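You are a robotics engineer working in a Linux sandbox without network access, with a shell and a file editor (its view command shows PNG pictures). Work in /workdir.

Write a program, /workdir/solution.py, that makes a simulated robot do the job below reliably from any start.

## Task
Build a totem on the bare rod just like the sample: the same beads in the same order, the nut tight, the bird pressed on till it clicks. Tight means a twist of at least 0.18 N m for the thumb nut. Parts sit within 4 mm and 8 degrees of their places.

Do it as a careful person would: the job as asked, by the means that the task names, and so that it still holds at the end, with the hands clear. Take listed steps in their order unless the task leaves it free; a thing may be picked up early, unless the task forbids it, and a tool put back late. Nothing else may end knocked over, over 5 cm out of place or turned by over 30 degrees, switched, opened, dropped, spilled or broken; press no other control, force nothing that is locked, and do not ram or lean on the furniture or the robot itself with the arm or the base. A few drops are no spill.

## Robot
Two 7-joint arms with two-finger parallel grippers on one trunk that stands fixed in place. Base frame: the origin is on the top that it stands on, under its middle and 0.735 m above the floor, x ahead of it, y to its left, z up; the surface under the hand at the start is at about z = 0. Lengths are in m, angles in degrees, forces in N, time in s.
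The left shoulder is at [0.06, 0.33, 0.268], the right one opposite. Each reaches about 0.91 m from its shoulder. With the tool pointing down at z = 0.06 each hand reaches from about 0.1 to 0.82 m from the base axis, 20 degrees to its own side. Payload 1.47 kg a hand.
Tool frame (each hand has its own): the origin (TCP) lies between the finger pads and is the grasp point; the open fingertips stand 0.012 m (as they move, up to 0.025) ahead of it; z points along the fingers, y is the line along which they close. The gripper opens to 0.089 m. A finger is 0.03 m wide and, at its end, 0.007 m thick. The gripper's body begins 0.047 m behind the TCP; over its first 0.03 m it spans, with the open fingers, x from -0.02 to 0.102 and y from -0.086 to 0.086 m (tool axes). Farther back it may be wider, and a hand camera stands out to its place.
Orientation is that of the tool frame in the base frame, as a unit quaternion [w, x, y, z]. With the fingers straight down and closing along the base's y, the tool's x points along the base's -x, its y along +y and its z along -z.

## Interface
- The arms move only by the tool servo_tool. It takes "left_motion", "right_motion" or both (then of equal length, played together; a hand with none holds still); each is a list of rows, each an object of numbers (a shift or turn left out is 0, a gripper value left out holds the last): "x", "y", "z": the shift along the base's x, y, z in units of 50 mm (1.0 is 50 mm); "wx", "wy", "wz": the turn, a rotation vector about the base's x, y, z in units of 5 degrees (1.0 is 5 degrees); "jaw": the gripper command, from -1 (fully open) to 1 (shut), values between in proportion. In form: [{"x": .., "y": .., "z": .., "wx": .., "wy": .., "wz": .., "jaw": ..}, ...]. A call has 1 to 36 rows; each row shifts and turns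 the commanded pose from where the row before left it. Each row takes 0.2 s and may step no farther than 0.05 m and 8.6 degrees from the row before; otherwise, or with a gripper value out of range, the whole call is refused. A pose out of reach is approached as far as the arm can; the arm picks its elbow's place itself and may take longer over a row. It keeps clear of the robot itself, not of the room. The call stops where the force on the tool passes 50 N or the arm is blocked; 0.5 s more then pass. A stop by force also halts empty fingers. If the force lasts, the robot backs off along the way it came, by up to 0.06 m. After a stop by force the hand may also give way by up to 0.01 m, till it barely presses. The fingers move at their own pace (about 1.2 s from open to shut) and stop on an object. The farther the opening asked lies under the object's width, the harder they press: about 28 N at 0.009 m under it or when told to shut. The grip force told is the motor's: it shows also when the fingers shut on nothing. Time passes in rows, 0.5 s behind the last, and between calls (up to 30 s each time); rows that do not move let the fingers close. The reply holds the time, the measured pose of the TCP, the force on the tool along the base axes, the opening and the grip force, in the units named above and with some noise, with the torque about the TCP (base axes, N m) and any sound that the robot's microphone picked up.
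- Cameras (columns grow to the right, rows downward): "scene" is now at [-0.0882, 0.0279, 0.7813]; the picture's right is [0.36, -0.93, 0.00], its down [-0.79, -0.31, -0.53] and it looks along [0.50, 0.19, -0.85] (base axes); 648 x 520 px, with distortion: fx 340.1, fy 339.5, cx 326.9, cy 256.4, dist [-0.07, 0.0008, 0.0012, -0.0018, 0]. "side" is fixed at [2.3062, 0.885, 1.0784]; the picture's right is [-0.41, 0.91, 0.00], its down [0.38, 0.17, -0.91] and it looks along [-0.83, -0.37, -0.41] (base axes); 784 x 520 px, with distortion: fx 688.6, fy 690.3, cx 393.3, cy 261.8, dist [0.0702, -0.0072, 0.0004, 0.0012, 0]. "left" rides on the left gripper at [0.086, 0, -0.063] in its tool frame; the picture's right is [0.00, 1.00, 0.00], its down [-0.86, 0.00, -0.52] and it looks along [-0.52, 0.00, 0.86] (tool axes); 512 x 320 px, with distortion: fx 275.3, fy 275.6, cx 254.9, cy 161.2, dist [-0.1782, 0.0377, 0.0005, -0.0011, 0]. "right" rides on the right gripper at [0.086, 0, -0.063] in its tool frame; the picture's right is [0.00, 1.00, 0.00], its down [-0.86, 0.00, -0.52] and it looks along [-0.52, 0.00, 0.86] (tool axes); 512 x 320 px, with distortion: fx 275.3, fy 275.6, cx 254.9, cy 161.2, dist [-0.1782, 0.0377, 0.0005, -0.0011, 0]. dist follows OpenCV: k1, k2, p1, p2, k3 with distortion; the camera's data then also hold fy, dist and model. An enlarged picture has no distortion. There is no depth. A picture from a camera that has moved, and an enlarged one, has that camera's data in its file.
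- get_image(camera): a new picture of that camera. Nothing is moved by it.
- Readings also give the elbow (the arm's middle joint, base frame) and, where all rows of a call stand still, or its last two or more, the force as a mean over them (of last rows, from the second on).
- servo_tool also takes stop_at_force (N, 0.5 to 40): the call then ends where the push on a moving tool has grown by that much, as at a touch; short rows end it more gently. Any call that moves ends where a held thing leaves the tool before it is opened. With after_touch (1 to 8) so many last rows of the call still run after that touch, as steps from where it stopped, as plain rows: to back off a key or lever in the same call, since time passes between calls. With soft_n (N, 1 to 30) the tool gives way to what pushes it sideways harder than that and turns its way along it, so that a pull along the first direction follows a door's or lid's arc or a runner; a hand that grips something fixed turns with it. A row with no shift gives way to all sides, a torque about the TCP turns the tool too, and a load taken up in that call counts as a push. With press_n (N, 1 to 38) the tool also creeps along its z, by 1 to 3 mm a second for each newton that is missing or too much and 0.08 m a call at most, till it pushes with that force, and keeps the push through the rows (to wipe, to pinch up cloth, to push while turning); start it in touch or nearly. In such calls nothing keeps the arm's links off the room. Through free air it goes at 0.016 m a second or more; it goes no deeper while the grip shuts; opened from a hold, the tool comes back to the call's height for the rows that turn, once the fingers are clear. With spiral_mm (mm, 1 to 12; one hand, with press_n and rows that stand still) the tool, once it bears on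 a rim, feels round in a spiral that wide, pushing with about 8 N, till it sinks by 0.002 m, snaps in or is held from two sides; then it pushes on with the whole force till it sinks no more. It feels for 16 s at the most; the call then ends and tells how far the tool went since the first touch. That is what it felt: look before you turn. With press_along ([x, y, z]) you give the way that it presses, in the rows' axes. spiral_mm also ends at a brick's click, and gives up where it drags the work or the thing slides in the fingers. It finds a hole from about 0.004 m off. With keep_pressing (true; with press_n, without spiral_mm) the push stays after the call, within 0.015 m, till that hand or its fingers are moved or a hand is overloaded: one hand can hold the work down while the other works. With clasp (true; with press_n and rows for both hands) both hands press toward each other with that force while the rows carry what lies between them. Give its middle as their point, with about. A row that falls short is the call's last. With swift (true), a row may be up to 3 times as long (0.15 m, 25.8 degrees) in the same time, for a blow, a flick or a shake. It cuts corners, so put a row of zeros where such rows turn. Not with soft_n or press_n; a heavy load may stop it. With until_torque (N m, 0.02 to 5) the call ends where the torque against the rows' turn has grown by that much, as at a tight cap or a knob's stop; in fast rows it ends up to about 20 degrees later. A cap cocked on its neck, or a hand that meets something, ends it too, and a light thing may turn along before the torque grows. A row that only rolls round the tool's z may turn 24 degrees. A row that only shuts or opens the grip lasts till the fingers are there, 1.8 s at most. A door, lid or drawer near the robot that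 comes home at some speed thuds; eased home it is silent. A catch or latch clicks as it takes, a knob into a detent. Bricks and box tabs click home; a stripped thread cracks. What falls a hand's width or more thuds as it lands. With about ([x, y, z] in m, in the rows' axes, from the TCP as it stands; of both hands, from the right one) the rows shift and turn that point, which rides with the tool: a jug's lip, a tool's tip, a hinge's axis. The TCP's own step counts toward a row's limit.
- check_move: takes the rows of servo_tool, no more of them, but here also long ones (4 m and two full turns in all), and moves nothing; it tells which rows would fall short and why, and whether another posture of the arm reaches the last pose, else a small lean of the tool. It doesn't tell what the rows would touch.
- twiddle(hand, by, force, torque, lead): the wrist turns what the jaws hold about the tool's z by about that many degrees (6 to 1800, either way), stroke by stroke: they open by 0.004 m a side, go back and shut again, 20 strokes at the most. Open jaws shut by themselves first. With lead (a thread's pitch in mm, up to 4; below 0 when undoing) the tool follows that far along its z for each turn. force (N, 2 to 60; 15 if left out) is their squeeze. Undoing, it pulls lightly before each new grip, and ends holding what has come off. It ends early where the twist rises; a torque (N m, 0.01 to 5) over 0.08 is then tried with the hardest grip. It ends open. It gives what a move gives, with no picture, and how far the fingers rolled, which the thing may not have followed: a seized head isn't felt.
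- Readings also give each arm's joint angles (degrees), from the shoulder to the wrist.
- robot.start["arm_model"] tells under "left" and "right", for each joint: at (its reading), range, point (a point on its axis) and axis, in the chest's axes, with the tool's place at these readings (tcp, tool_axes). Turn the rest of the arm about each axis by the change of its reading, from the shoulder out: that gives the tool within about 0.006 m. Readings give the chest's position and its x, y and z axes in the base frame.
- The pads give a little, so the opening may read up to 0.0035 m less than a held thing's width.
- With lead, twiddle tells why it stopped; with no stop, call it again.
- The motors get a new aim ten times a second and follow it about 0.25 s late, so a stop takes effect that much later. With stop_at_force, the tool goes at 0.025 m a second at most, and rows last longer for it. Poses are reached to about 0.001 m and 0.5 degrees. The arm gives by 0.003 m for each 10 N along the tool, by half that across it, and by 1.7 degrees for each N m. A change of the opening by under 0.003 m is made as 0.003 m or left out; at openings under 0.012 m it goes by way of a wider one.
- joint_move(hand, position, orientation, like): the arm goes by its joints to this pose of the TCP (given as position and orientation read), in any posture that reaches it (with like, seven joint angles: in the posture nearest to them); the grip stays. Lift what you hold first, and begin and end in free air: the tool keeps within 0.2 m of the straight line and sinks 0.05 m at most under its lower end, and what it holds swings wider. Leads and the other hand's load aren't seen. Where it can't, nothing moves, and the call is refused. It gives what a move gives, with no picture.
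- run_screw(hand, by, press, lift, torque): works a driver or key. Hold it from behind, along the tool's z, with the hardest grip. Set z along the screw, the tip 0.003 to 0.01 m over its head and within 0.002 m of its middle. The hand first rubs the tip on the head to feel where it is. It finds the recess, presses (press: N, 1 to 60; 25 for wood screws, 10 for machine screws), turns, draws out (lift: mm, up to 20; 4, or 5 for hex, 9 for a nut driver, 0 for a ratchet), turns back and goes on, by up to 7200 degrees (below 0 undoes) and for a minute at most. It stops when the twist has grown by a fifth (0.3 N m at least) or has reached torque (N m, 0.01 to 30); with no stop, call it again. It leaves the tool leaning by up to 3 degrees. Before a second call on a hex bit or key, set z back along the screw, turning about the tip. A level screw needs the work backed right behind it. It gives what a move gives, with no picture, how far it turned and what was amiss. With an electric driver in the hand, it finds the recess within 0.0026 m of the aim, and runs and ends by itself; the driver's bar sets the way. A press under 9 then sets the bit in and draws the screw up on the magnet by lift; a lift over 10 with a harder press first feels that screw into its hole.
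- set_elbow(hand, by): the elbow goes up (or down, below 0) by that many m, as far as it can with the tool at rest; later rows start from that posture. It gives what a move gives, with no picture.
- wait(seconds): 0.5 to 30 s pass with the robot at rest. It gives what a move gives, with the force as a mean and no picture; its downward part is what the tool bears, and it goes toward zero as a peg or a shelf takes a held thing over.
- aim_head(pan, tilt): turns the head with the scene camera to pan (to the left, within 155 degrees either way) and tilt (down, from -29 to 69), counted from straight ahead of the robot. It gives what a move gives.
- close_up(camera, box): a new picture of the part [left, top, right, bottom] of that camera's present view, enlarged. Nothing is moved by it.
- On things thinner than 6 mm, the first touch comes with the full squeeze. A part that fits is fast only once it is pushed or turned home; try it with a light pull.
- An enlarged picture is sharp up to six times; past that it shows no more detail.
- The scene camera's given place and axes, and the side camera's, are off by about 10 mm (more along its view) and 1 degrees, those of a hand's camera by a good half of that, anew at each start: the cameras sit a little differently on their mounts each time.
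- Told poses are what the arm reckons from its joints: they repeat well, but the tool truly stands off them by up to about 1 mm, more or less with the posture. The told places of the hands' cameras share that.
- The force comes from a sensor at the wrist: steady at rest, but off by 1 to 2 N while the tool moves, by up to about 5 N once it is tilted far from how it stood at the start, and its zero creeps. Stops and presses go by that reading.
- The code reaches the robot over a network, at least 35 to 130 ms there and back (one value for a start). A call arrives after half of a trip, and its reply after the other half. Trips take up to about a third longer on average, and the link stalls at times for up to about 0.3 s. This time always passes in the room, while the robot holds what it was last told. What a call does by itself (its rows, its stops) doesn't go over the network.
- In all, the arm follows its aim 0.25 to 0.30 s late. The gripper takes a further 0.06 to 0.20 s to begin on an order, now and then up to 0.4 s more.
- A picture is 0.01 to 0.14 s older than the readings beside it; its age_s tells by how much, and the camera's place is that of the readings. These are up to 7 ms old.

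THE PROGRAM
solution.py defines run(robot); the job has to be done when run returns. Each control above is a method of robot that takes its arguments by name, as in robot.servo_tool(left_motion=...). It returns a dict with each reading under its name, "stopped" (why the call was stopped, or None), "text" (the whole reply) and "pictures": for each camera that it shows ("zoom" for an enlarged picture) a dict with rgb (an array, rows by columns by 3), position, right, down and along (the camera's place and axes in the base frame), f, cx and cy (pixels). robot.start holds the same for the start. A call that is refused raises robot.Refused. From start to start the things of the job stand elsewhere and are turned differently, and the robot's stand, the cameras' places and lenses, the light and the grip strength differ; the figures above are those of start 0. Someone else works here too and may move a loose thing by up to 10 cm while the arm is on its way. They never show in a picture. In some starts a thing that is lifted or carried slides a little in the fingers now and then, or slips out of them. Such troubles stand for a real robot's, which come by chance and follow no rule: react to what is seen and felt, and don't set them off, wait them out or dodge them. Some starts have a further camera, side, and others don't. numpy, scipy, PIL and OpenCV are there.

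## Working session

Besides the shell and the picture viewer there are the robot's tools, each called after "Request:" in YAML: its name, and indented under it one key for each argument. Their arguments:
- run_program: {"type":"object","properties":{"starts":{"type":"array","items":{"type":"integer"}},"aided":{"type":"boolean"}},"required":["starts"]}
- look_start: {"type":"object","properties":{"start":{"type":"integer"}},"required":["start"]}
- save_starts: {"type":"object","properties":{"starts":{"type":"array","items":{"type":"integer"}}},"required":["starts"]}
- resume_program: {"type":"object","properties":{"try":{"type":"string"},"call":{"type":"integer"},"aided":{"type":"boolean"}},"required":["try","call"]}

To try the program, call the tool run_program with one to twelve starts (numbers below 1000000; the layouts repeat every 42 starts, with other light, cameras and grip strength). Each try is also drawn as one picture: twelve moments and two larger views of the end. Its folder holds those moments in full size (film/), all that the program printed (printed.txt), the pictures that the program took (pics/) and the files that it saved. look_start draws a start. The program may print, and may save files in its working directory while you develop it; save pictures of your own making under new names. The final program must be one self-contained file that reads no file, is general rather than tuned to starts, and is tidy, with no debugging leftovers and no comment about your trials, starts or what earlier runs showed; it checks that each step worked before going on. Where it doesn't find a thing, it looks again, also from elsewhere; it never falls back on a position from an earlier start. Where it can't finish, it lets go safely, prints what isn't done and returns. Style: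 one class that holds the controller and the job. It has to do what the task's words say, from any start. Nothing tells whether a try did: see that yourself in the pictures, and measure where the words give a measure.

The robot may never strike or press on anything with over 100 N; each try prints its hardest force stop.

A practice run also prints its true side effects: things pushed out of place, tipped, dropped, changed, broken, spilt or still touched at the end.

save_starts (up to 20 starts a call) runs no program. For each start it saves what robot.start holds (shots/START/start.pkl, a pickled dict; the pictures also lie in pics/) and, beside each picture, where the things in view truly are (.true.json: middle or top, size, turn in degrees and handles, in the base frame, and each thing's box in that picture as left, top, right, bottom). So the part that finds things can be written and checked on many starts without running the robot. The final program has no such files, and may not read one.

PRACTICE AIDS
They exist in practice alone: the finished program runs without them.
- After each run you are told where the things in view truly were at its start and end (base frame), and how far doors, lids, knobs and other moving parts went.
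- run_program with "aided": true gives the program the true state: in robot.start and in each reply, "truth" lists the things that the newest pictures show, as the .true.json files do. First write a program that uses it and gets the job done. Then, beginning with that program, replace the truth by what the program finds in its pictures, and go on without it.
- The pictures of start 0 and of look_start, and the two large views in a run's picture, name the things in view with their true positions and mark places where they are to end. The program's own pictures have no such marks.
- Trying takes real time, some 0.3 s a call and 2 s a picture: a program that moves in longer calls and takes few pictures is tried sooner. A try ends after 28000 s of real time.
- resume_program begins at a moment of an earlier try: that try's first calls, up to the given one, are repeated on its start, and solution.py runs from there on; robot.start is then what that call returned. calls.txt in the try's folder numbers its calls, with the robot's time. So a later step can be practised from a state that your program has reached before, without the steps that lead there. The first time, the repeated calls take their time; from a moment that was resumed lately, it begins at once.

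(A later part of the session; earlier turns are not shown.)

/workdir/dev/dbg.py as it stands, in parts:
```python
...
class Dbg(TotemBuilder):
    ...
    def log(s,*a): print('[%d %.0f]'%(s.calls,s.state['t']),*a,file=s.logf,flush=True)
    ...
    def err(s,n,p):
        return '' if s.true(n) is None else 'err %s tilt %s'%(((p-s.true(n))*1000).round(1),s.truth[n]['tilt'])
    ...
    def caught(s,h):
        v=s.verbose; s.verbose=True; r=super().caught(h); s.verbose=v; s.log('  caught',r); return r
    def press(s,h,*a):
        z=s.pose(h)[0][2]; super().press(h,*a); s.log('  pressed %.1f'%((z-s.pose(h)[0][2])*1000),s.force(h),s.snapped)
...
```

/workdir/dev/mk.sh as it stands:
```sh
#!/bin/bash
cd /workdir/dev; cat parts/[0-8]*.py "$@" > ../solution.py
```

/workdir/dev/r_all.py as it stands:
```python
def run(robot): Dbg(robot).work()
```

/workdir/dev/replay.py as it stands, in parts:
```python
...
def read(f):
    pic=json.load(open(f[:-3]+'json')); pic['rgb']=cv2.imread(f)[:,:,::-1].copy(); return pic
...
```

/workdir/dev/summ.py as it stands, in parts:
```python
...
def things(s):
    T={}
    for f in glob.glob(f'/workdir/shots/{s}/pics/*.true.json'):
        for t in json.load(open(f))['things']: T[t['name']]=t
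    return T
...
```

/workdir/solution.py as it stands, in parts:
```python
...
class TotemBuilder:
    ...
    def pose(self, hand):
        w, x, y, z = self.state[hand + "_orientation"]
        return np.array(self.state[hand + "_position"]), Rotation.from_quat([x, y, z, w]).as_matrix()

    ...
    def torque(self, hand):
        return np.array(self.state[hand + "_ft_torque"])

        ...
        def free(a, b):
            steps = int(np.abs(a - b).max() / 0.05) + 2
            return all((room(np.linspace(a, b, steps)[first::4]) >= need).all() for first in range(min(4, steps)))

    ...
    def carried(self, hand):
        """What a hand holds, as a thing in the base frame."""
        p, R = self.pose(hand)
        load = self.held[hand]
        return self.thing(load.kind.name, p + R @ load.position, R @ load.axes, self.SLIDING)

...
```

Request:
run_program:
  starts: [142,143,144,145,146,147,148,149,150,151,152,181]

```text
start 142: the program ran to its end; ended at 852 s after 501 calls; force stops 0; side effects: none; picture: runs/072_start142/film.png
truly, at the start (base frame, m): totem stand middle [0.497, 0.157, 0.144], turned 47.0 degrees; ball bead middle [0.205, 0.148, 0.02], turned -70.0 degrees; saucer bead middle [0.644, 0.283, 0.009], turned 180.0 degrees; melon bead middle [0.53, 0.375, 0.018], turned -126.0 degrees; drum bead middle [0.397, 0.081, 0.015], turned -102.0 degrees; diamond bead middle [0.324, 0.26, 0.015], turned 28.0 degrees; bell bead middle [0.658, 0.126, 0.017], turned -43.0 degrees; berry bead middle [0.55, 0.263, 0.014], turned -108.0 degrees; thumb nut middle [0.432, -0.16, 0.007], turned -46.0 degrees; bird finial middle [0.304, 0.107, 0.012], turned 74.0 degrees; sample totem middle [0.391, 0.404, 0.163],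 turned 40.0 degrees; barrel bead middle [0.361, -0.021, 0.023], turned 45.0 degrees; cone bead middle [0.495, -0.014, 0.016], turned 45.0 degrees
truly, at the end (base frame, m): totem stand middle [0.498, 0.158, 0.144], turned 46.0 degrees; ball bead middle [0.497, 0.158, 0.065], turned 50.0 degrees; saucer bead middle [0.497, 0.158, 0.094], turned 144.0 degrees; melon bead middle [0.497, 0.157, 0.121], turned 145.0 degrees; drum bead middle [0.498, 0.158, 0.154], turned -85.0 degrees; diamond bead middle [0.499, 0.158, 0.184], turned -140.0 degrees; bell bead middle [0.498, 0.157, 0.216], turned 16.0 degrees; berry bead middle [0.497, 0.158, 0.246], turned -138.0 degrees; thumb nut middle [0.498, 0.158, 0.267], turned -40.0 degrees; bird finial middle [0.498, 0.157, 0.303], turned 122.0 degrees; sample totem middle [0.391, 0.404, 0.163], turned 40.0 degrees
The nut: it moved, or something is in the way.

start 143: the program ran to its end; ended at 754 s after 394 calls; force stops 0; side effects: none; picture: runs/072_start143/film.png
truly, at the start (base frame, m): totem stand middle [0.339, 0.075, 0.144], turned -94.0 degrees; ball bead middle [0.56, -0.05, 0.02], turned 34.0 degrees; saucer bead middle [0.468, 0.342, 0.009], turned -107.0 degrees; melon bead middle [0.373, 0.351, 0.018], turned -166.0 degrees; drum bead middle [0.483, 0.075, 0.015], turned -53.0 degrees; diamond bead middle [0.526, -0.15, 0.015], turned -164.0 degrees; bell bead middle [0.549, 0.246, 0.017], turned -178.0 degrees; berry bead middle [0.38, -0.064, 0.014], turned -56.0 degrees; thumb nut middle [0.456, 0.246, 0.007], turned 4.0 degrees; bird finial middle [0.562, 0.168, 0.012], turned -30.0 degrees; barrel bead middle [0.47, -0.06, 0.023], turned 90.0 degrees; cone bead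 middle [0.56, 0.04, 0.016], turned 90.0 degrees; sample totem middle [0.162, 0.187, 0.163], turned 111.0 degrees
truly, at the end (base frame, m): totem stand middle [0.339, 0.075, 0.144], turned -94.0 degrees; ball bead middle [0.34, 0.075, 0.065], turned 146.0 degrees; saucer bead middle [0.339, 0.076, 0.094], turned -130.0 degrees; melon bead middle [0.34, 0.074, 0.121], turned 59.0 degrees; drum bead middle [0.339, 0.074, 0.154], turned -15.0 degrees; diamond bead middle [0.338, 0.075, 0.184], turned 15.0 degrees; bell bead middle [0.339, 0.076, 0.216], turned 142.0 degrees; berry bead middle [0.339, 0.076, 0.246], turned -41.0 degrees; thumb nut middle [0.339, 0.075, 0.267], turned -67.0 degrees; bird finial middle [0.338, 0.075, 0.303], turned -20.0 degrees

start 144: the program ran to its end; ended at 722 s after 408 calls; force stops 0; side effects: none; picture: runs/072_start144/film.png
truly, at the start (base frame, m): totem stand middle [0.388, 0.073, 0.144], turned 46.0 degrees; ball bead middle [0.313, -0.219, 0.02], turned -94.0 degrees; saucer bead middle [0.444, 0.193, 0.009], turned -76.0 degrees; melon bead middle [0.543, 0.119, 0.018], turned 153.0 degrees; drum bead middle [0.239, 0.017, 0.015], turned 57.0 degrees; diamond bead middle [0.513, 0.037, 0.015], turned -59.0 degrees; bell bead middle [0.654, 0.21, 0.017], turned 99.0 degrees; berry bead middle [0.582, 0.175, 0.014], turned -134.0 degrees; thumb nut middle [0.53, -0.056, 0.007], turned 16.0 degrees; bird finial middle [0.268, 0.147, 0.012], turned -54.0 degrees; sample totem middle [0.403, 0.355, 0.163], turned 16.0 degrees; barrel bead middle [0.29, -0.092, 0.023], turned 45.0 degrees; cone bead middle [0.424, -0.085, 0.016], turned 45.0 degrees
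truly, at the end (base frame, m): totem stand middle [0.389, 0.073, 0.144], turned 46.0 degrees; ball bead middle [0.388, 0.073, 0.065], turned -78.0 degrees; saucer bead middle [0.389, 0.073, 0.094], turned -125.0 degrees; melon bead middle [0.388, 0.072, 0.121], turned -16.0 degrees; drum bead middle [0.388, 0.073, 0.154], turned 71.0 degrees; diamond bead middle [0.388, 0.072, 0.184], turned -90.0 degrees; bell bead middle [0.388, 0.073, 0.216], turned 89.0 degrees; berry bead middle [0.388, 0.073, 0.246], turned -150.0 degrees; thumb nut middle [0.389, 0.073, 0.267], turned -1.0 degrees; bird finial middle [0.388, 0.073, 0.303], turned -34.0 degrees

start 145: the program ran to its end; ended at 785 s after 418 calls; force stops 0; side effects: none; picture: runs/072_start145/film.png
truly, at the start (base frame, m): totem stand middle [0.443, 0.192, 0.144], turned -128.0 degrees; ball bead middle [0.312, -0.128, 0.02], turned -156.0 degrees; saucer bead middle [0.673, 0.3, 0.009], turned -5.0 degrees; melon bead middle [0.526, 0.071, 0.018], turned -141.0 degrees; drum bead middle [0.168, 0.143, 0.015], turned 122.0 degrees; diamond bead middle [0.336, 0.12, 0.015], turned -123.0 degrees; bell bead middle [0.699, 0.151, 0.017], turned 4.0 degrees; berry bead middle [0.606, 0.19, 0.014], turned -43.0 degrees; thumb nut middle [0.389, -0.109, 0.007], turned -53.0 degrees; bird finial middle [0.618, 0.008, 0.012], turned -137.0 degrees; sample totem middle [0.322, 0.394, 0.163], turned 83.0 degrees; barrel bead middle [0.361, -0.021, 0.023], turned 45.0 degrees; cone bead middle [0.495, -0.014, 0.016], turned 45.0 degrees
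truly, at the end (base frame, m): totem stand middle [0.443, 0.192, 0.144], turned -128.0 degrees; ball bead middle [0.444, 0.192, 0.065], turned -156.0 degrees; saucer bead middle [0.443, 0.193, 0.094], turned -51.0 degrees; melon bead middle [0.443, 0.192, 0.121], turned -25.0 degrees; drum bead middle [0.444, 0.193, 0.154], turned -129.0 degrees; diamond bead middle [0.444, 0.193, 0.184], turned -90.0 degrees; bell bead middle [0.444, 0.193, 0.216], turned 63.0 degrees; berry bead middle [0.443, 0.193, 0.246], turned 2.0 degrees; thumb nut middle [0.443, 0.192, 0.267], turned -28.0 degrees; bird finial middle [0.444, 0.192, 0.303], turned 162.0 degrees; sample totem middle [0.322, 0.394, 0.163], turned 83.0 degrees
The saucer: the lift was stopped.

start 146: the program ran to its end; ended at 766 s after 416 calls; force stops 0; side effects: none; picture: runs/072_start146/film.png
truly, at the start (base frame, m): totem stand middle [0.539, 0.195, 0.144], turned 111.0 degrees; ball bead middle [0.365, -0.156, 0.02], turned 27.0 degrees; saucer bead middle [0.679, 0.276, 0.009], turned -177.0 degrees; melon bead middle [0.639, 0.365, 0.018], turned 76.0 degrees; drum bead middle [0.389, 0.233, 0.015], turned 154.0 degrees; diamond bead middle [0.428, 0.02, 0.015], turned 29.0 degrees; bell bead middle [0.744, 0.17, 0.017], turned 105.0 degrees; berry bead middle [0.454, 0.307, 0.014], turned -130.0 degrees; thumb nut middle [0.333, 0.164, 0.007], turned 66.0 degrees; bird finial middle [0.596, 0.039, 0.012], turned 59.0 degrees; cone bead middle [0.495, -0.014, 0.016], turned 45.0 degrees; barrel bead middle [0.361, -0.021, 0.023], turned 45.0 degrees; sample totem middle [0.378, 0.444, 0.163], turned 82.0 degrees
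truly, at the end (base frame, m): totem stand middle [0.539, 0.196, 0.144], turned 111.0 degrees; ball bead middle [0.539, 0.195, 0.065], turned -13.0 degrees; saucer bead middle [0.539, 0.196, 0.094], turned 163.0 degrees; melon bead middle [0.538, 0.196, 0.121], turned -179.0 degrees; drum bead middle [0.539, 0.195, 0.154], turned 73.0 degrees; diamond bead middle [0.539, 0.196, 0.184], turned -8.0 degrees; bell bead middle [0.54, 0.196, 0.216], turned 60.0 degrees; berry bead middle [0.539, 0.197, 0.246], turned -139.0 degrees; thumb nut middle [0.539, 0.196, 0.267], turned 13.0 degrees; bird finial middle [0.54, 0.196, 0.303], turned -179.0 degrees; sample totem middle [0.378, 0.444, 0.163], turned 82.0 degrees

start 147: the program ran to its end; ended at 738 s after 408 calls; force stops 0; side effects: none; picture: runs/072_start147/film.png
truly, at the start (base frame, m): totem stand middle [0.398, 0.331, 0.144], turned -100.0 degrees; ball bead middle [0.55, 0.347, 0.02], turned -76.0 degrees; saucer bead middle [0.501, 0.489, 0.009], turned -53.0 degrees; melon bead middle [0.596, 0.455, 0.018], turned 12.0 degrees; drum bead middle [0.426, -0.003, 0.015], turned 80.0 degrees; diamond bead middle [0.249, 0.222, 0.015], turned 147.0 degrees; bell bead middle [0.6, 0.565, 0.017], turned 95.0 degrees; berry bead middle [0.377, 0.207, 0.014], turned -7.0 degrees; thumb nut middle [0.366, 0.452, 0.007], turned -4.0 degrees; bird finial middle [0.356, 0.593, 0.012], turned 21.0 degrees; barrel bead middle [0.47, 0.14, 0.023], turned 90.0 degrees; sample totem middle [0.21, 0.481, 0.163], turned 54.0 degrees; cone bead middle [0.56, 0.24, 0.016], turned 90.0 degrees
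truly, at the end (base frame, m): totem stand middle [0.398, 0.331, 0.144], turned -100.0 degrees; ball bead middle [0.398, 0.332, 0.065], turned -17.0 degrees; saucer bead middle [0.398, 0.332, 0.094], turned -28.0 degrees; melon bead middle [0.398, 0.332, 0.121], turned 102.0 degrees; drum bead middle [0.397, 0.332, 0.154], turned 89.0 degrees; diamond bead middle [0.398, 0.332, 0.184], turned -165.0 degrees; bell bead middle [0.398, 0.332, 0.216], turned 111.0 degrees; berry bead middle [0.398, 0.332, 0.246], turned 26.0 degrees; thumb nut middle [0.398, 0.331, 0.267], turned -47.0 degrees; bird finial middle [0.397, 0.331, 0.303], turned -1.0 degrees; sample totem middle [0.21, 0.481, 0.163], turned 54.0 degrees

start 148: the program ran to its end; ended at 781 s after 423 calls; force stops 0; side effects: none; picture: runs/072_start148/film.png
truly, at the start (base frame, m): totem stand middle [0.377, 0.19, 0.144], turned 46.0 degrees; ball bead middle [0.54, 0.112, 0.02], turned 135.0 degrees; saucer bead middle [0.537, 0.223, 0.009], turned 103.0 degrees; melon bead middle [0.624, 0.083, 0.018], turned 61.0 degrees; drum bead middle [0.455, 0.301, 0.015], turned 82.0 degrees; diamond bead middle [0.292, 0.093, 0.015], turned -157.0 degrees; bell bead middle [0.721, 0.193, 0.017], turned -6.0 degrees; berry bead middle [0.424, 0.025, 0.014], turned 36.0 degrees; thumb nut middle [0.287, -0.051, 0.007], turned -167.0 degrees; bird finial middle [0.611, 0.292, 0.012], turned -123.0 degrees; sample totem middle [0.38, 0.455, 0.163], turned 85.0 degrees; barrel bead middle [0.361, -0.021, 0.023], turned 45.0 degrees; cone bead middle [0.495, -0.014, 0.016], turned 45.0 degrees
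truly, at the end (base frame, m): totem stand middle [0.377, 0.191, 0.144], turned 46.0 degrees; ball bead middle [0.377, 0.191, 0.065], turned -40.0 degrees; saucer bead middle [0.377, 0.191, 0.094], turned 81.0 degrees; melon bead middle [0.377, 0.19, 0.121], turned -163.0 degrees; drum bead middle [0.378, 0.191, 0.154], turned 88.0 degrees; diamond bead middle [0.378, 0.19, 0.184], turned -116.0 degrees; bell bead middle [0.378, 0.191, 0.216], turned 44.0 degrees; berry bead middle [0.377, 0.19, 0.246], turned 40.0 degrees; thumb nut middle [0.377, 0.191, 0.267], turned 178.0 degrees; bird finial middle [0.377, 0.191, 0.303], turned -40.0 degrees; sample totem middle [0.38, 0.455, 0.163], turned 85.0 degrees
The ball: it lies elsewhere now.
The ball: it lies elsewhere now.

start 149: the program ran to its end; ended at 749 s after 405 calls; force stops 0; side effects: none; picture: runs/072_start149/film.png
truly, at the start (base frame, m): totem stand middle [0.235, 0.27, 0.144], turned 41.0 degrees; ball bead middle [0.147, 0.127, 0.02], turned -153.0 degrees; saucer bead middle [0.384, 0.396, 0.009], turned 113.0 degrees; melon bead middle [0.384, 0.229, 0.018], turned 136.0 degrees; drum bead middle [0.476, 0.277, 0.015], turned 74.0 degrees; diamond bead middle [0.334, 0.068, 0.015], turned -149.0 degrees; bell bead middle [0.524, 0.549, 0.017], turned 0.0 degrees; berry bead middle [0.441, 0.545, 0.014], turned -173.0 degrees; thumb nut middle [0.43, 0.007, 0.007], turned -43.0 degrees; bird finial middle [0.521, 0.434, 0.012], turned 150.0 degrees; barrel bead middle [0.42, 0.09, 0.023], turned 90.0 degrees; sample totem middle [0.195, 0.463, 0.163], turned 108.0 degrees; cone bead middle [0.51, 0.19, 0.016], turned 90.0 degrees
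truly, at the end (base frame, m): totem stand middle [0.235, 0.27, 0.144], turned 41.0 degrees; ball bead middle [0.235, 0.271, 0.065], turned 155.0 degrees; saucer bead middle [0.235, 0.271, 0.094], turned 119.0 degrees; melon bead middle [0.235, 0.271, 0.121], turned -5.0 degrees; drum bead middle [0.236, 0.271, 0.154], turned 97.0 degrees; diamond bead middle [0.235, 0.269, 0.184], turned -103.0 degrees; bell bead middle [0.237, 0.271, 0.216], turned 5.0 degrees; berry bead middle [0.235, 0.271, 0.246], turned -150.0 degrees; thumb nut middle [0.235, 0.27, 0.267], turned -81.0 degrees; bird finial middle [0.235, 0.271, 0.303], turned -39.0 degrees; sample totem middle [0.195, 0.463, 0.163], turned 108.0 degrees

start 150: the program ran to its end; ended at 849 s after 415 calls; force stops 0; side effects: none; picture: runs/072_start150/film.png
truly, at the start (base frame, m): totem stand middle [0.308, 0.144, 0.144], turned -111.0 degrees; ball bead middle [0.475, -0.166, 0.02], turned -146.0 degrees; saucer bead middle [0.458, 0.303, 0.009], turned 94.0 degrees; melon bead middle [0.465, 0.028, 0.018], turned 111.0 degrees; drum bead middle [0.259, -0.034, 0.015], turned 34.0 degrees; diamond bead middle [0.449, 0.166, 0.015], turned 134.0 degrees; bell bead middle [0.586, 0.379, 0.017], turned -123.0 degrees; berry bead middle [0.277, 0.285, 0.014], turned -29.0 degrees; thumb nut middle [0.534, 0.181, 0.007], turned 156.0 degrees; bird finial middle [0.595, -0.037, 0.012], turned 101.0 degrees; sample totem middle [0.1, 0.171, 0.163], turned 114.0 degrees; barrel bead middle [0.47, -0.06, 0.023], turned 90.0 degrees; cone bead middle [0.56, 0.04, 0.016], turned 90.0 degrees
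truly, at the end (base frame, m): totem stand middle [0.308, 0.144, 0.144], turned -111.0 degrees; ball bead middle [0.31, 0.144, 0.065], turned 175.0 degrees; saucer bead middle [0.308, 0.143, 0.094], turned 84.0 degrees; melon bead middle [0.309, 0.144, 0.121], turned 21.0 degrees; drum bead middle [0.307, 0.144, 0.154], turned 78.0 degrees; diamond bead middle [0.308, 0.145, 0.184], turned -173.0 degrees; bell bead middle [0.308, 0.145, 0.216], turned -109.0 degrees; berry bead middle [0.308, 0.145, 0.246], turned -4.0 degrees; thumb nut middle [0.308, 0.144, 0.267], turned 5.0 degrees; bird finial middle [0.309, 0.145, 0.303], turned -118.0 degrees

start 151: the program ran to its end; ended at 769 s after 418 calls; force stops 0; side effects: none; picture: runs/072_start151/film.png
truly, at the start (base frame, m): totem stand middle [0.375, 0.188, 0.144], turned -106.0 degrees; ball bead middle [0.391, -0.13, 0.02], turned 43.0 degrees; saucer bead middle [0.654, 0.276, 0.009], turned -111.0 degrees; melon bead middle [0.662, 0.159, 0.018], turned 9.0 degrees; drum bead middle [0.227, 0.127, 0.015], turned -178.0 degrees; diamond bead middle [0.422, 0.015, 0.015], turned 36.0 degrees; bell bead middle [0.536, 0.333, 0.017], turned -4.0 degrees; berry bead middle [0.509, 0.101, 0.014], turned -176.0 degrees; thumb nut middle [0.497, 0.271, 0.007], turned 117.0 degrees; bird finial middle [0.583, 0.198, 0.013], turned -58.0 degrees; sample totem middle [0.335, 0.404, 0.163], turned 42.0 degrees; barrel bead middle [0.361, -0.021, 0.023], turned 45.0 degrees; cone bead middle [0.495, -0.014, 0.016], turned 45.0 degrees
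truly, at the end (base frame, m): totem stand middle [0.375, 0.188, 0.144], turned -106.0 degrees; ball bead middle [0.376, 0.187, 0.065], turned 56.0 degrees; saucer bead middle [0.376, 0.187, 0.094], turned -75.0 degrees; melon bead middle [0.375, 0.187, 0.121], turned -129.0 degrees; drum bead middle [0.376, 0.189, 0.154], turned -89.0 degrees; diamond bead middle [0.376, 0.189, 0.184], turned 54.0 degrees; bell bead middle [0.376, 0.187, 0.216], turned -26.0 degrees; berry bead middle [0.376, 0.188, 0.246], turned -176.0 degrees; thumb nut middle [0.375, 0.188, 0.267], turned 86.0 degrees; bird finial middle [0.375, 0.189, 0.303], turned -63.0 degrees; sample totem middle [0.335, 0.404, 0.163], turned 42.0 degrees
The saucer: it moved, or something is in the way.

start 152: the program ran to its end; ended at 775 s after 416 calls; force stops 0; side effects: none; picture: runs/072_start152/film.png
truly, at the start (base frame, m): totem stand middle [0.423, 0.132, 0.144], turned 40.0 degrees; ball bead middle [0.586, 0.034, 0.02], turned -97.0 degrees; saucer bead middle [0.547, 0.248, 0.009], turned 40.0 degrees; melon bead middle [0.618, 0.166, 0.018], turned -162.0 degrees; drum bead middle [0.321, 0.265, 0.015], turned 65.0 degrees; diamond bead middle [0.246, 0.119, 0.015], turned -86.0 degrees; bell bead middle [0.575, 0.357, 0.017], turned 5.0 degrees; berry bead middle [0.475, 0.31, 0.014], turned 149.0 degrees; thumb nut middle [0.719, 0.213, 0.007], turned -68.0 degrees; bird finial middle [0.376, -0.115, 0.012], turned 43.0 degrees; sample totem middle [0.407, 0.425, 0.163], turned 58.0 degrees; barrel bead middle [0.361, -0.021, 0.023], turned 45.0 degrees; cone bead middle [0.495, -0.014, 0.016], turned 45.0 degrees
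truly, at the end (base frame, m): totem stand middle [0.423, 0.132, 0.144], turned 40.0 degrees; ball bead middle [0.422, 0.132, 0.065], turned -52.0 degrees; saucer bead middle [0.423, 0.132, 0.094], turned 57.0 degrees; melon bead middle [0.423, 0.131, 0.121], turned -97.0 degrees; drum bead middle [0.423, 0.132, 0.154], turned 65.0 degrees; diamond bead middle [0.423, 0.133, 0.184], turned -45.0 degrees; bell bead middle [0.423, 0.132, 0.216], turned -95.0 degrees; berry bead middle [0.424, 0.133, 0.246], turned 156.0 degrees; thumb nut middle [0.423, 0.132, 0.267], turned -72.0 degrees; bird finial middle [0.424, 0.132, 0.303], turned 141.0 degrees; sample totem middle [0.407, 0.425, 0.163], turned 58.0 degrees

start 181: the program ran to its end; ended at 836 s after 440 calls; force stops 0; side effects: none; picture: runs/072_start181/film.png
truly, at the start (base frame, m): totem stand middle [0.471, 0.387, 0.144], turned 115.0 degrees; ball bead middle [0.406, 0.006, 0.02], turned 138.0 degrees; saucer bead middle [0.428, 0.576, 0.009], turned 141.0 degrees; melon bead middle [0.276, 0.362, 0.018], turned 30.0 degrees; drum bead middle [0.408, 0.192, 0.015], turned 149.0 degrees; diamond bead middle [0.244, 0.255, 0.015], turned -93.0 degrees; bell bead middle [0.566, 0.554, 0.017], turned 85.0 degrees; berry bead middle [0.488, 0.247, 0.014], turned -10.0 degrees; thumb nut middle [0.353, 0.265, 0.007], turned -129.0 degrees; bird finial middle [0.583, 0.106, 0.012], turned 15.0 degrees; barrel bead middle [0.47, 0.14, 0.023], turned 90.0 degrees; cone bead middle [0.56, 0.24, 0.016], turned 90.0 degrees; sample totem middle [0.163, 0.51, 0.163], turned 125.0 degrees
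truly, at the end (base frame, m): totem stand middle [0.471, 0.387, 0.144], turned 115.0 degrees; ball bead middle [0.471, 0.386, 0.065], turned -81.0 degrees; saucer bead middle [0.471, 0.387, 0.094], turned 76.0 degrees; melon bead middle [0.471, 0.387, 0.121], turned 131.0 degrees; drum bead middle [0.47, 0.387, 0.154], turned -115.0 degrees; diamond bead middle [0.47, 0.387, 0.184], turned -163.0 degrees; bell bead middle [0.472, 0.387, 0.216], turned 101.0 degrees; berry bead middle [0.471, 0.387, 0.246], turned 6.0 degrees; thumb nut middle [0.471, 0.387, 0.267], turned 87.0 degrees; bird finial middle [0.472, 0.388, 0.303], turned -160.0 degrees; sample totem middle [0.163, 0.51, 0.163], turned 125.0 degrees
The saucer: it moved, or something is in the way.
The saucer: the lift was stopped.
```

```bash
cd /workdir/dev; cat last.py; cat pics.py; python last.py 072; cd ../runs; for s in 142 145 181; do echo == $s; awk '{printf "%s ", ($4=="get_image"?"["$1"]":substr($4,1,1))}' 072_start$s/calls.txt; echo; done; cat 072_start145/printed.txt
```

```text
"""montage of the last hand pictures of each try of a run"""
import sys,glob,cv2,numpy as np
ims=[]
for d in sorted(glob.glob(f'/workdir/runs/{sys.argv[1]}_*'),key=lambda d:int(d.split('start')[1])):
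    f=sorted(glob.glob(d+'/pics/*.png'))
    im=cv2.imread(f[int(sys.argv[2]) if len(sys.argv)>2 else -1]); im=cv2.resize(im,(512,320)); cv2.putText(im,d.split('_')[-1],(4,20),0,.7,(0,0,255),2); ims.append(im)
while len(ims)%3: ims.append(ims[0]*0)
cv2.imwrite('/tmp/m.png',np.vstack([np.hstack(ims[i:i+3]) for i in range(0,len(ims),3)]))
"""pics.py RUNDIR FIRST LAST [step]: montage of a try's hand pictures between two calls"""
import cv2,numpy as np,glob,sys
d=glob.glob('/workdir/runs/'+sys.argv[1])[0]
F=[f for f in sorted(glob.glob(d+'/pics/*.png')) if '/000' not in f]
L=[l.split() for l in open(d+'/calls.txt')]
P=dict(zip([int(l[0]) for l in L if l[-1]=='get_image'],F))
ims=[]
for c in [c for c in P if int(sys.argv[2])<=c<=int(sys.argv[3])][:12]:
    im=cv2.imread(P[c]); cv2.putText(im,f'{c} {P[c].split("_")[-1][0]}',(4,20),0,.7,(0,0,255),2); ims.append(im)
while len(ims)%3: ims.append(ims[0]*0)
cv2.imwrite('/tmp/m.png',np.vstack([np.hstack(ims[i:i+3]) for i in range(0,len(ims),3)]))
== 142
s j j j [5] j j j [9] j j j j j j j [17] j j [20] j j [23] j j [26] j j j j j [32] j j [35] j [37] j j j j j [43] j j [46] j j [49] j j j [53] j [55] s j j [59] s s [62] s s [65] s [67] j j [70] s [72] j [74] s [76] s s s s s s s s s s s s s s s s s s s s s s s s s s s s s s [107] s j j j [112] s s [115] s s [118] s [120] j j [123] s [125] s s s s s s s s s s s s s s s s s s s s s s s s s s [152] s j j j j [158] s s [161] s s [164] s [166] j j [169] s [171] s s s s s s s s s s s s s s s s s s s s s s [194] s j j [198] s s [201] s s [204] s [206] j j [209] s [211] s s s s s s s s s s s s s s s s s s s s s s s s s s s s s s s s s s s [247] s j j j j [253] s s [256] s s [259] s [261] j j j [265] s [267] s s s s s s s s s [277] s j j j j [283] s s [286] s s [289] s [291] j j [294] s [296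] s s s s s s s s s [306] s j j [310] s s [313] s s [316] s [318] j j [321] s [323] s s s s s s s s s [333] s j j [337] s s [340] s j [343] j [345] s j j [349] s s [352] s s [355] s [357] j [359] s [361] s s s s s s s s s s s [373] s j s s t s t s t s t s t s t s t s t s t s t s t s t s t s t s t s t s t s t s t s t s t s t s t s s s j j j [429] s s [432] s s [435] s [437] j j j [441] s [443] s s s s s s s s s s s s s s s s s s s s s s s s s s [470] s j j j s s s s s s s s s s s s s s s s s s s s s s s s s j j 
== 145
s j j j [5] j j j [9] j j j j j j [16] j j [19] j [21] j j [24] j j j j [29] j j [32] j [34] j j j j j [40] j [42] j j [45] j j [48] j [50] s j j [54] s s [57] s s [60] s [62] j [64] s [66] s s s s s s s s s s s s s s s s s [84] s j j [88] s s [91] s s [94] s w j [98] j [100] s j [103] s s [106] s s [109] s [111] j j [114] s [116] s s s s s s s s s s s s s s [131] s j j j j [137] s s [140] s s [143] s [145] j j [148] s [150] s s s s s s s s s s s s s s s s [167] s j j j [172] s s [175] s s [178] s [180] j j [183] s [185] j [187] s [189] s s s s s s s s s s s s s s s s s s [208] s j [211] s s [214] s s [217] s [219] j j [222] s [224] j [226] s [228] s s s s s s s s s [238] s j j j [243] s s [246] s s [249] s [251] j j [254] s [256] s s s s s s s s s [266] s j j j [271] s s [274] s s [277] s [279] j j [282] s [284] s s s s s s s s s [294] s j j [298] s s [301] s s [304] s [306] j j [309] s [311] s s s s s s s s s s [322] s j s s t s t s t s t s t s t s t s t s t s t s t s t s t s t s t s t s t s t s t s t s t s t s t s s s j j [377] s s [380] s s [383] s [385] j j j [389] s [391] s s s s s s s s s s s s s s s s s s s s s s s [415] j j j 
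== 181
s j j j [5] j j j [9] j j j j j j [16] j j j [20] j j [23] j j [26] j j j j j [32] j j [35] j [37] j j j j j j j [45] j [47] j j [50] j j [53] j j [56] s j j [60] s s [63] s s [66] s [68] j j [71] s [73] s s s s s s s s s s s s s s s s s s s [93] s j j j [98] s s [101] s j [104] j j [107] s j [110] s s [113] s s [116] s w j [120] j [122] s j [125] s s [128] s s [131] s [133] j j [136] s [138] j [140] s [142] s s s s s s s s s s s s s s s s s [160] s j j j [165] s s [168] s s [171] s [173] j j [176] s [178] s s s s s s s s s s s s s s s [194] s j j [198] s s [201] s s [204] s [206] j j [209] s [211] s s s s s s s s s s s s s s s s s s s [231] s j j j [236] s s [239] s s [242] s [244] j j [247] s [249] s s s s s s s s s [259] s j j j [264] s s [267] s s [270] s [272] j j [275] s [277] j [279] s [281] s s s s s s s s s [291] s j j [295] s s [298] s s [301] s [303] j [305] s [307] s s s s s s s s s [317] s j j [321] s s [324] s s [327] s [329] j j [332] s [334] s s s s s s s s s s s [346] s j s s t s t s t s t s t s t s t s t s t s t s t s t s t s t s t s t s t s t s t s t s t s t s t s t s s s j j [403] s s [406] s s [409] s [411] j j j [415] s [417] s s s s s s s s s s s s s s s s s s s [437] j j j 
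The saucer: the lift was stopped.
```

View /tmp/m.png

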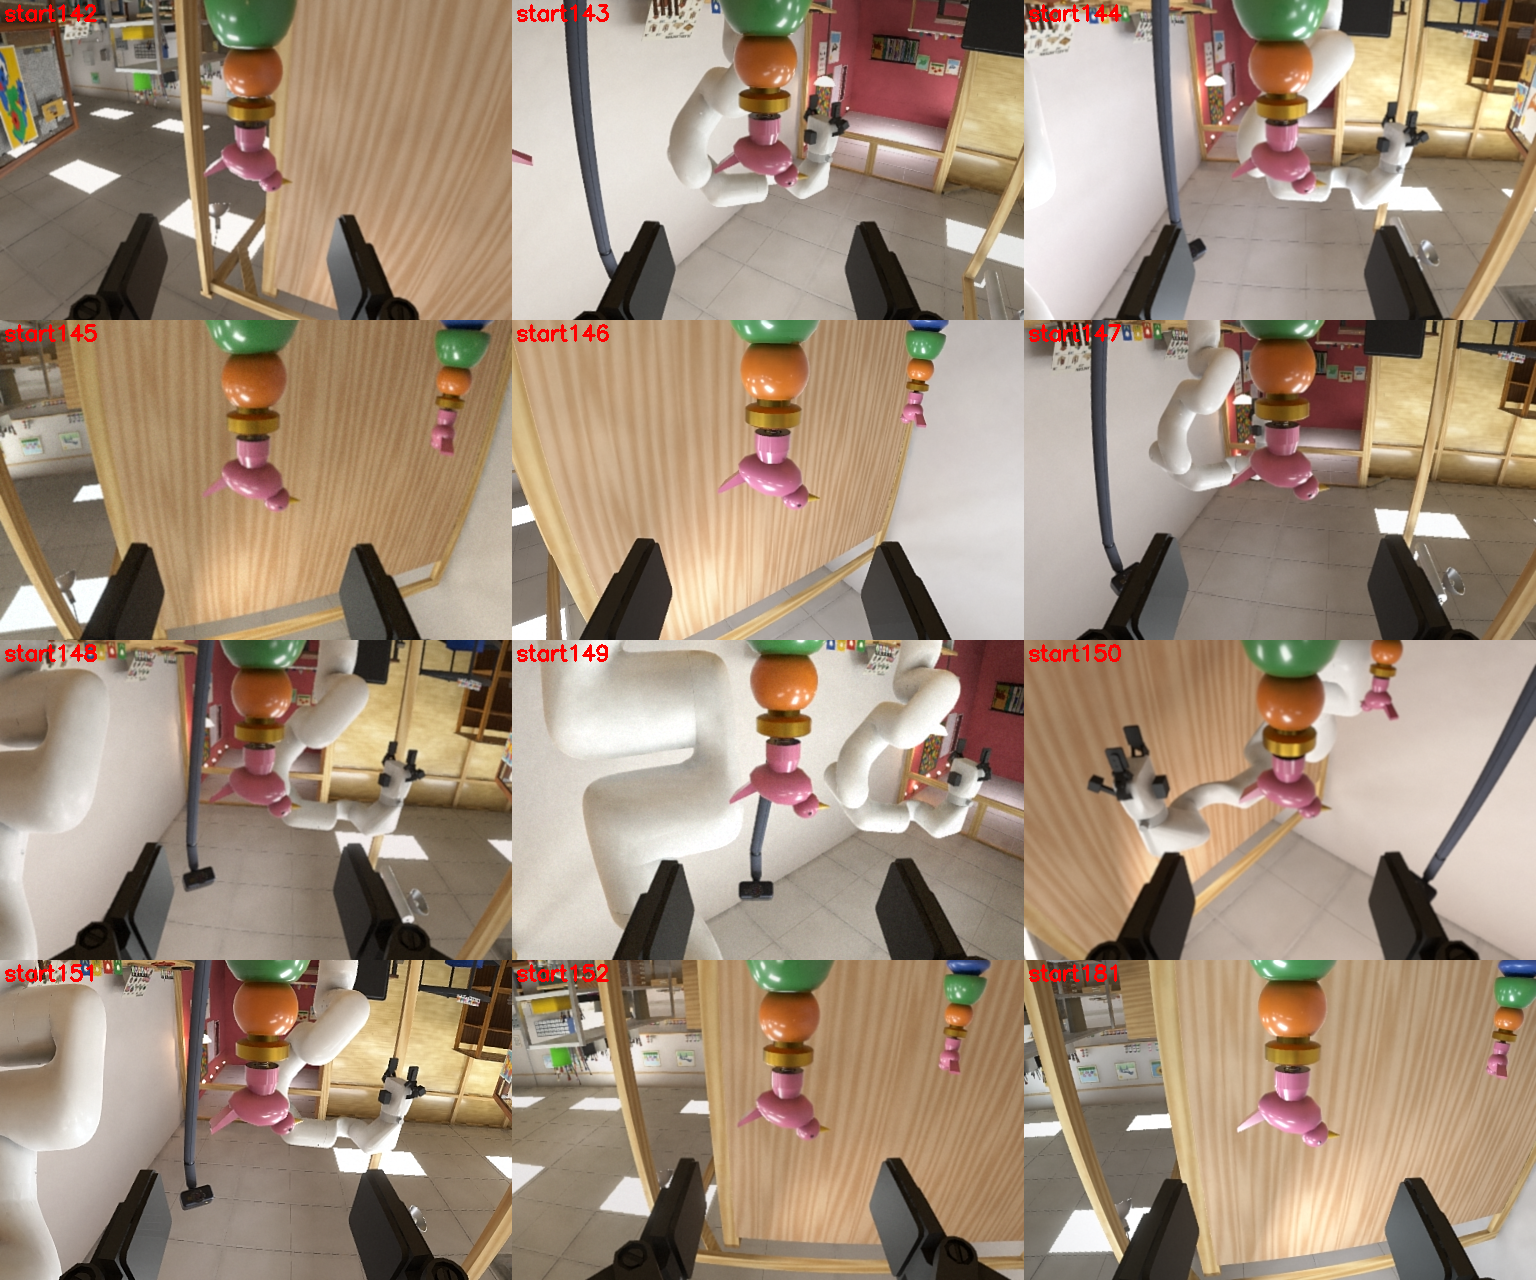

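```bash
cd /workdir/dev; python pics.py 072_start145 88 106; cp /tmp/m.png /tmp/m1.png; python pics.py 072_start181 98 128; cp /tmp/m.png /tmp/m2.png; sed -n 76,107p ../runs/072_start142/calls.txt | awk '{printf "%s:%s ",$1,$2}'; echo;  sed -n 211,247p ../runs/072_start142/calls.txt | awk '{printf "%s:%s ",$1,$2}'; echo; sed -n 443,501p ../runs/072_start142/calls.txt | awk '{printf "%s:%s ",$1,$2}'
```

```text
76:127.6 77:128.8 78:129.6 79:132.9 80:133.7 81:134.5 82:135.3 83:137.2 84:138.8 85:139.6 86:140.4 87:141.2 88:142.8 89:143.6 90:144.3 91:145.1 92:145.9 93:146.7 94:147.4 95:148.3 96:149.1 97:151.1 98:151.9 99:152.6 100:153.4 101:154.2 102:155.6 103:156.3 104:163.3 105:164.5 106:165.8 107:165.8 
211:300.7 212:301.9 213:302.7 214:306.1 215:306.9 216:307.7 217:308.4 218:310.2 219:311.8 220:312.6 221:313.4 222:314.1 223:314.9 224:316.5 225:317.3 226:318.1 227:318.9 228:319.7 229:320.5 230:321.4 231:322.2 232:323.1 233:323.9 234:324.8 235:325.6 236:326.6 237:327.4 238:328.4 239:329.2 240:330.2 241:331.0 242:332.4 243:333.2 244:338.0 245:339.8 246:340.9 247:341.0 
443:787.2 444:788.6 445:789.3 446:791.6 447:793.2 448:799.6 449:800.3 450:801.1 451:802.0 452:803.3 453:804.6 454:805.4 455:806.2 456:807.0 457:807.8 458:808.5 459:809.5 460:810.3 461:811.1 462:811.8 463:812.6 464:813.4 465:814.2 466:815.0 467:815.7 468:817.7 469:818.9 470:819.0 471:821.1 472:823.0 473:824.3 474:825.6 475:828.6 476:829.3 477:830.1 478:830.9 479:831.7 480:832.5 481:833.2 482:834.0 483:834.8 484:835.6 485:836.5 486:837.3 487:838.0 488:838.9 489:839.6 490:840.4 491:841.2 492:842.0 493:842.8 494:843.5 495:844.3 496:845.1 497:845.9 498:846.6 499:847.8 500:850.1 501:852.2 
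```

View /tmp/m1.png

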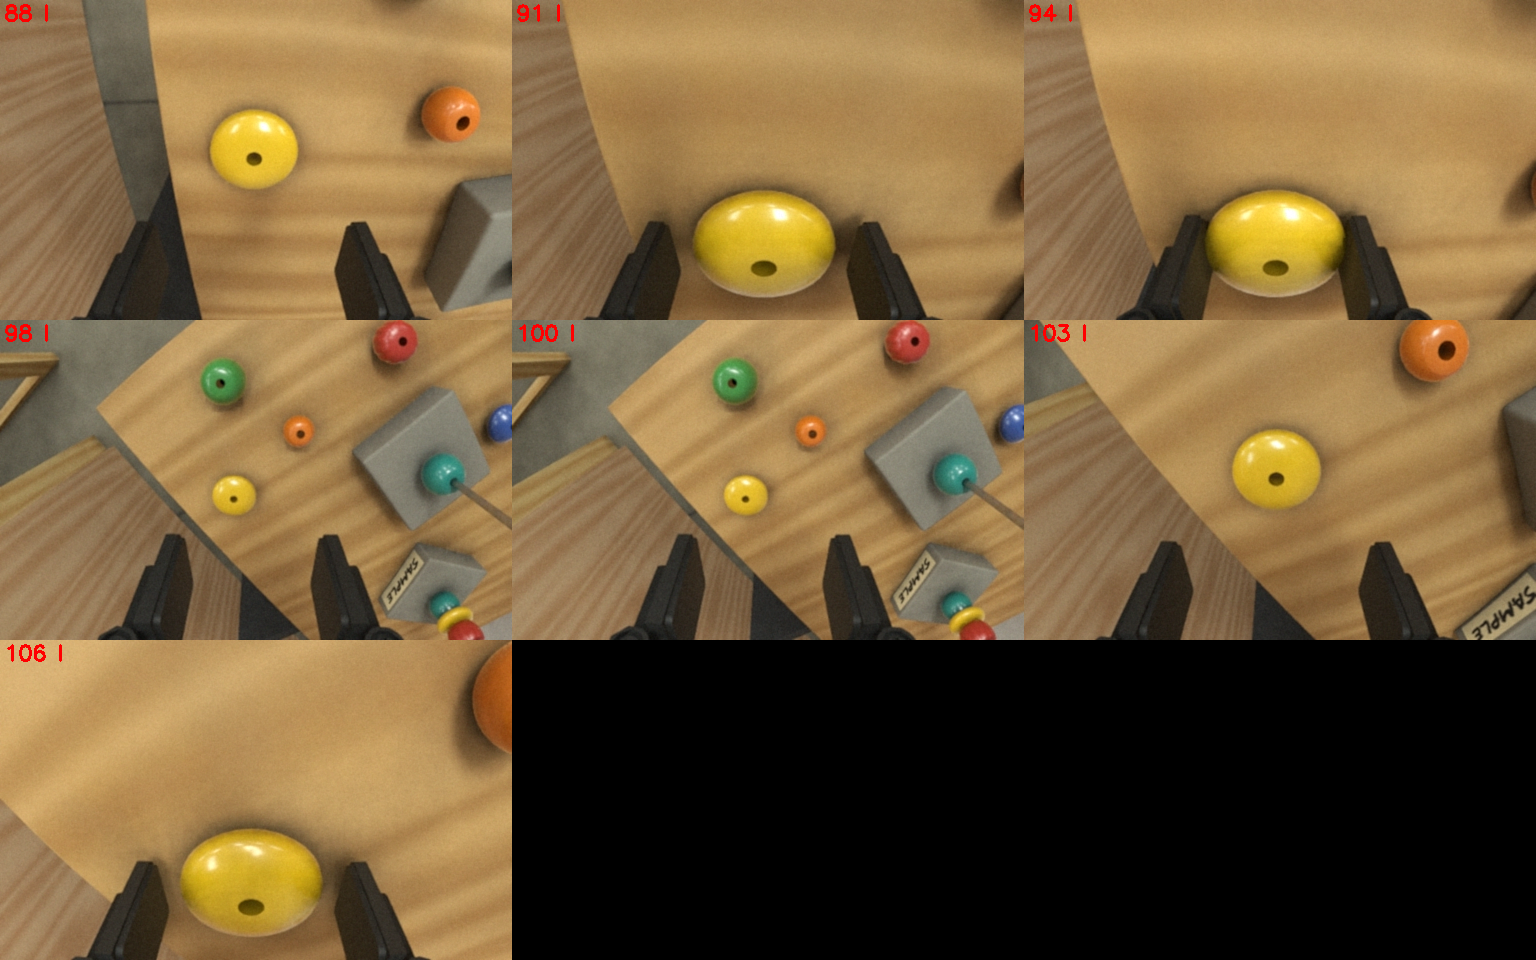

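View /tmp/m2.png

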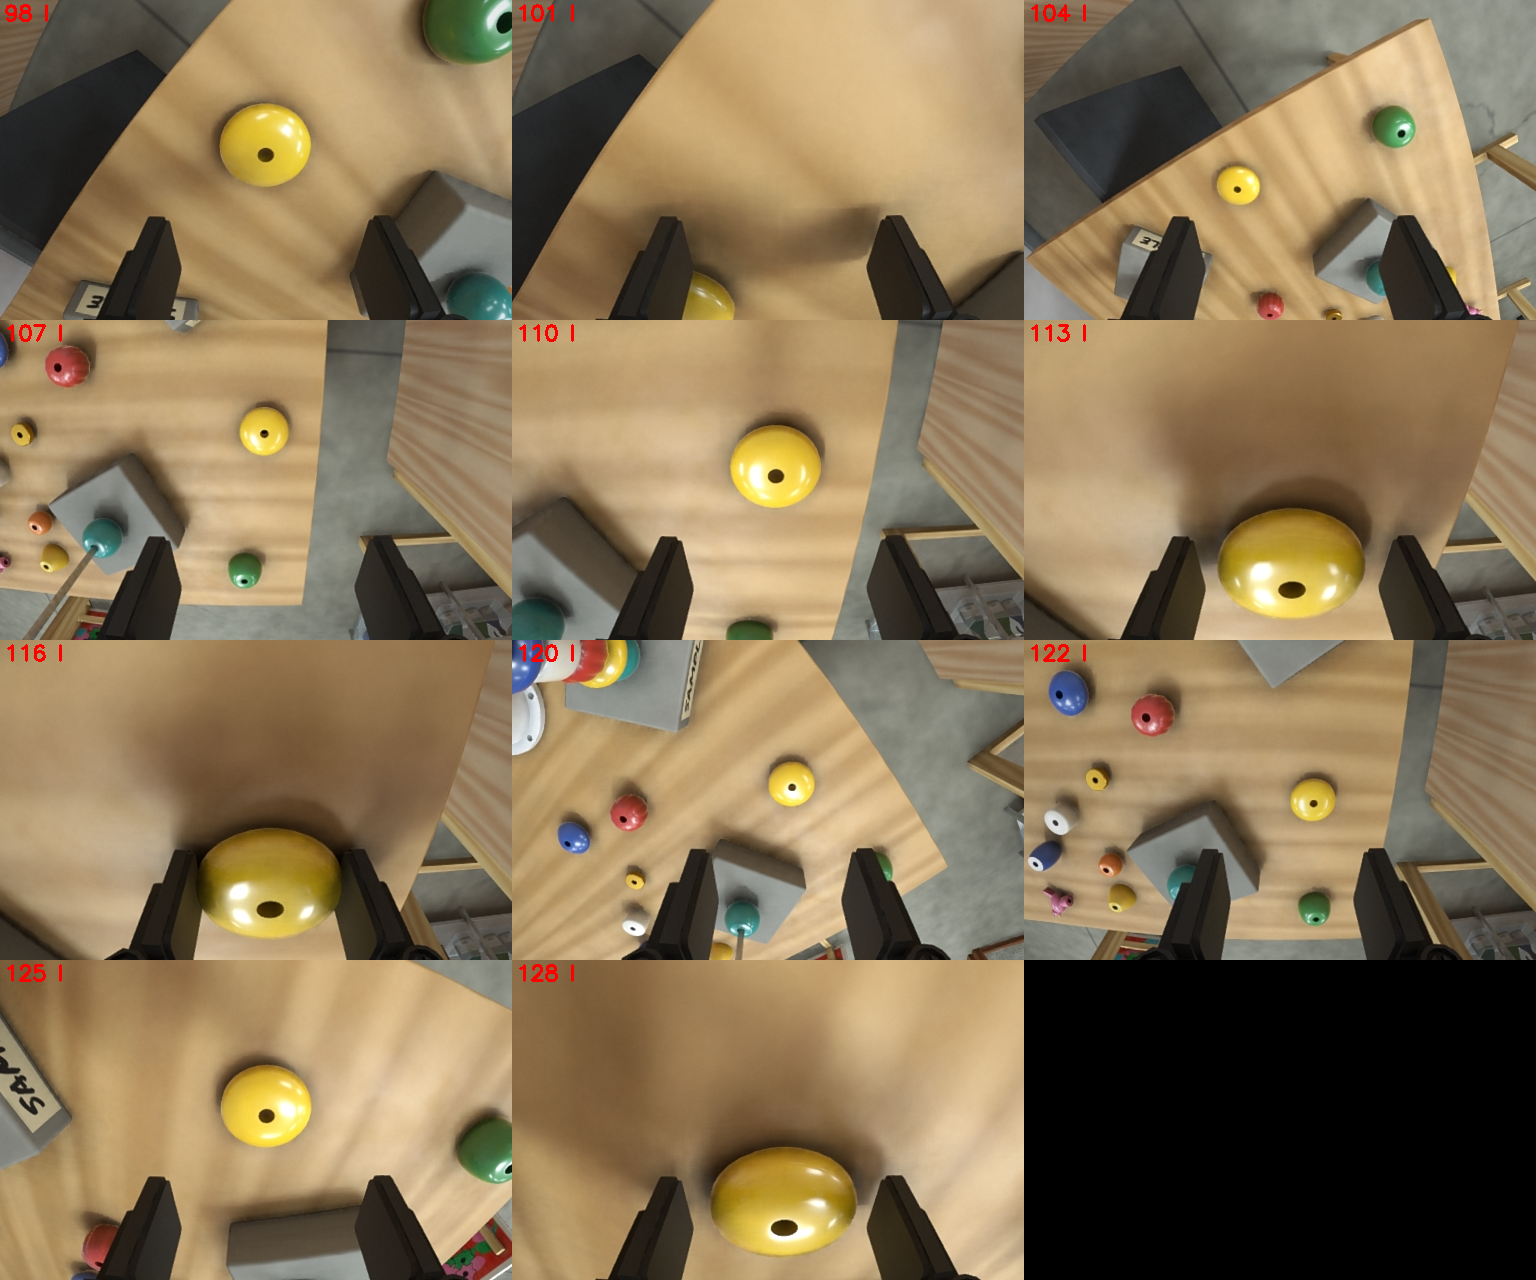

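```bash
cd /workdir/dev; python - <<'EOF'
t=open('dbg.py').read()
t=t.replace("""        v=s.verbose; s.verbose=True; r=super().caught(h); s.verbose=v; s.log('  caught',r); return r
""","""        s.trace=[]; side=s.pose(h)[1][:,1]; r=super().caught(h); s.log('  caught',s.held[h].kind.name,r,np.round([f@side for f in s.trace],1)); return r
    def force(s,h):
        f=super().force(h); s.trace=getattr(s,'trace',[])[-5:]+[f]; return f
    def ease(s,h,free):
        c=s.calls; p=s.pose(h)[0]; f0=s.force(h)-free.force; t0=s.torque(h)-free.torque; super().ease(h,free)
        if s.calls-c>1: s.log('  ease',s.calls-c,'dF',f0,'->',s.force(h)-free.force,'dT',t0,'->',s.torque(h)-free.torque,'off',((s.carried(h).position-s.things['stand'].position)[:2]*1000).round(1),'lean %.0f'%np.degrees(np.arctan2(-s.pose(h)[1][2,0],-s.pose(h)[1][2,2])))
    def find_towers(s,v):
        r=super().find_towers(v); s.log('find_towers',len(v),r,s.err('stand',s.things['stand'].position) if r else ''); return r
""")
open('dbg.py','w').write(t)
EOF
./mk.sh dbg.py r_all.py; python -c "import ast;ast.parse(open('/workdir/solution.py').read())"
```

```text
(no output)
```

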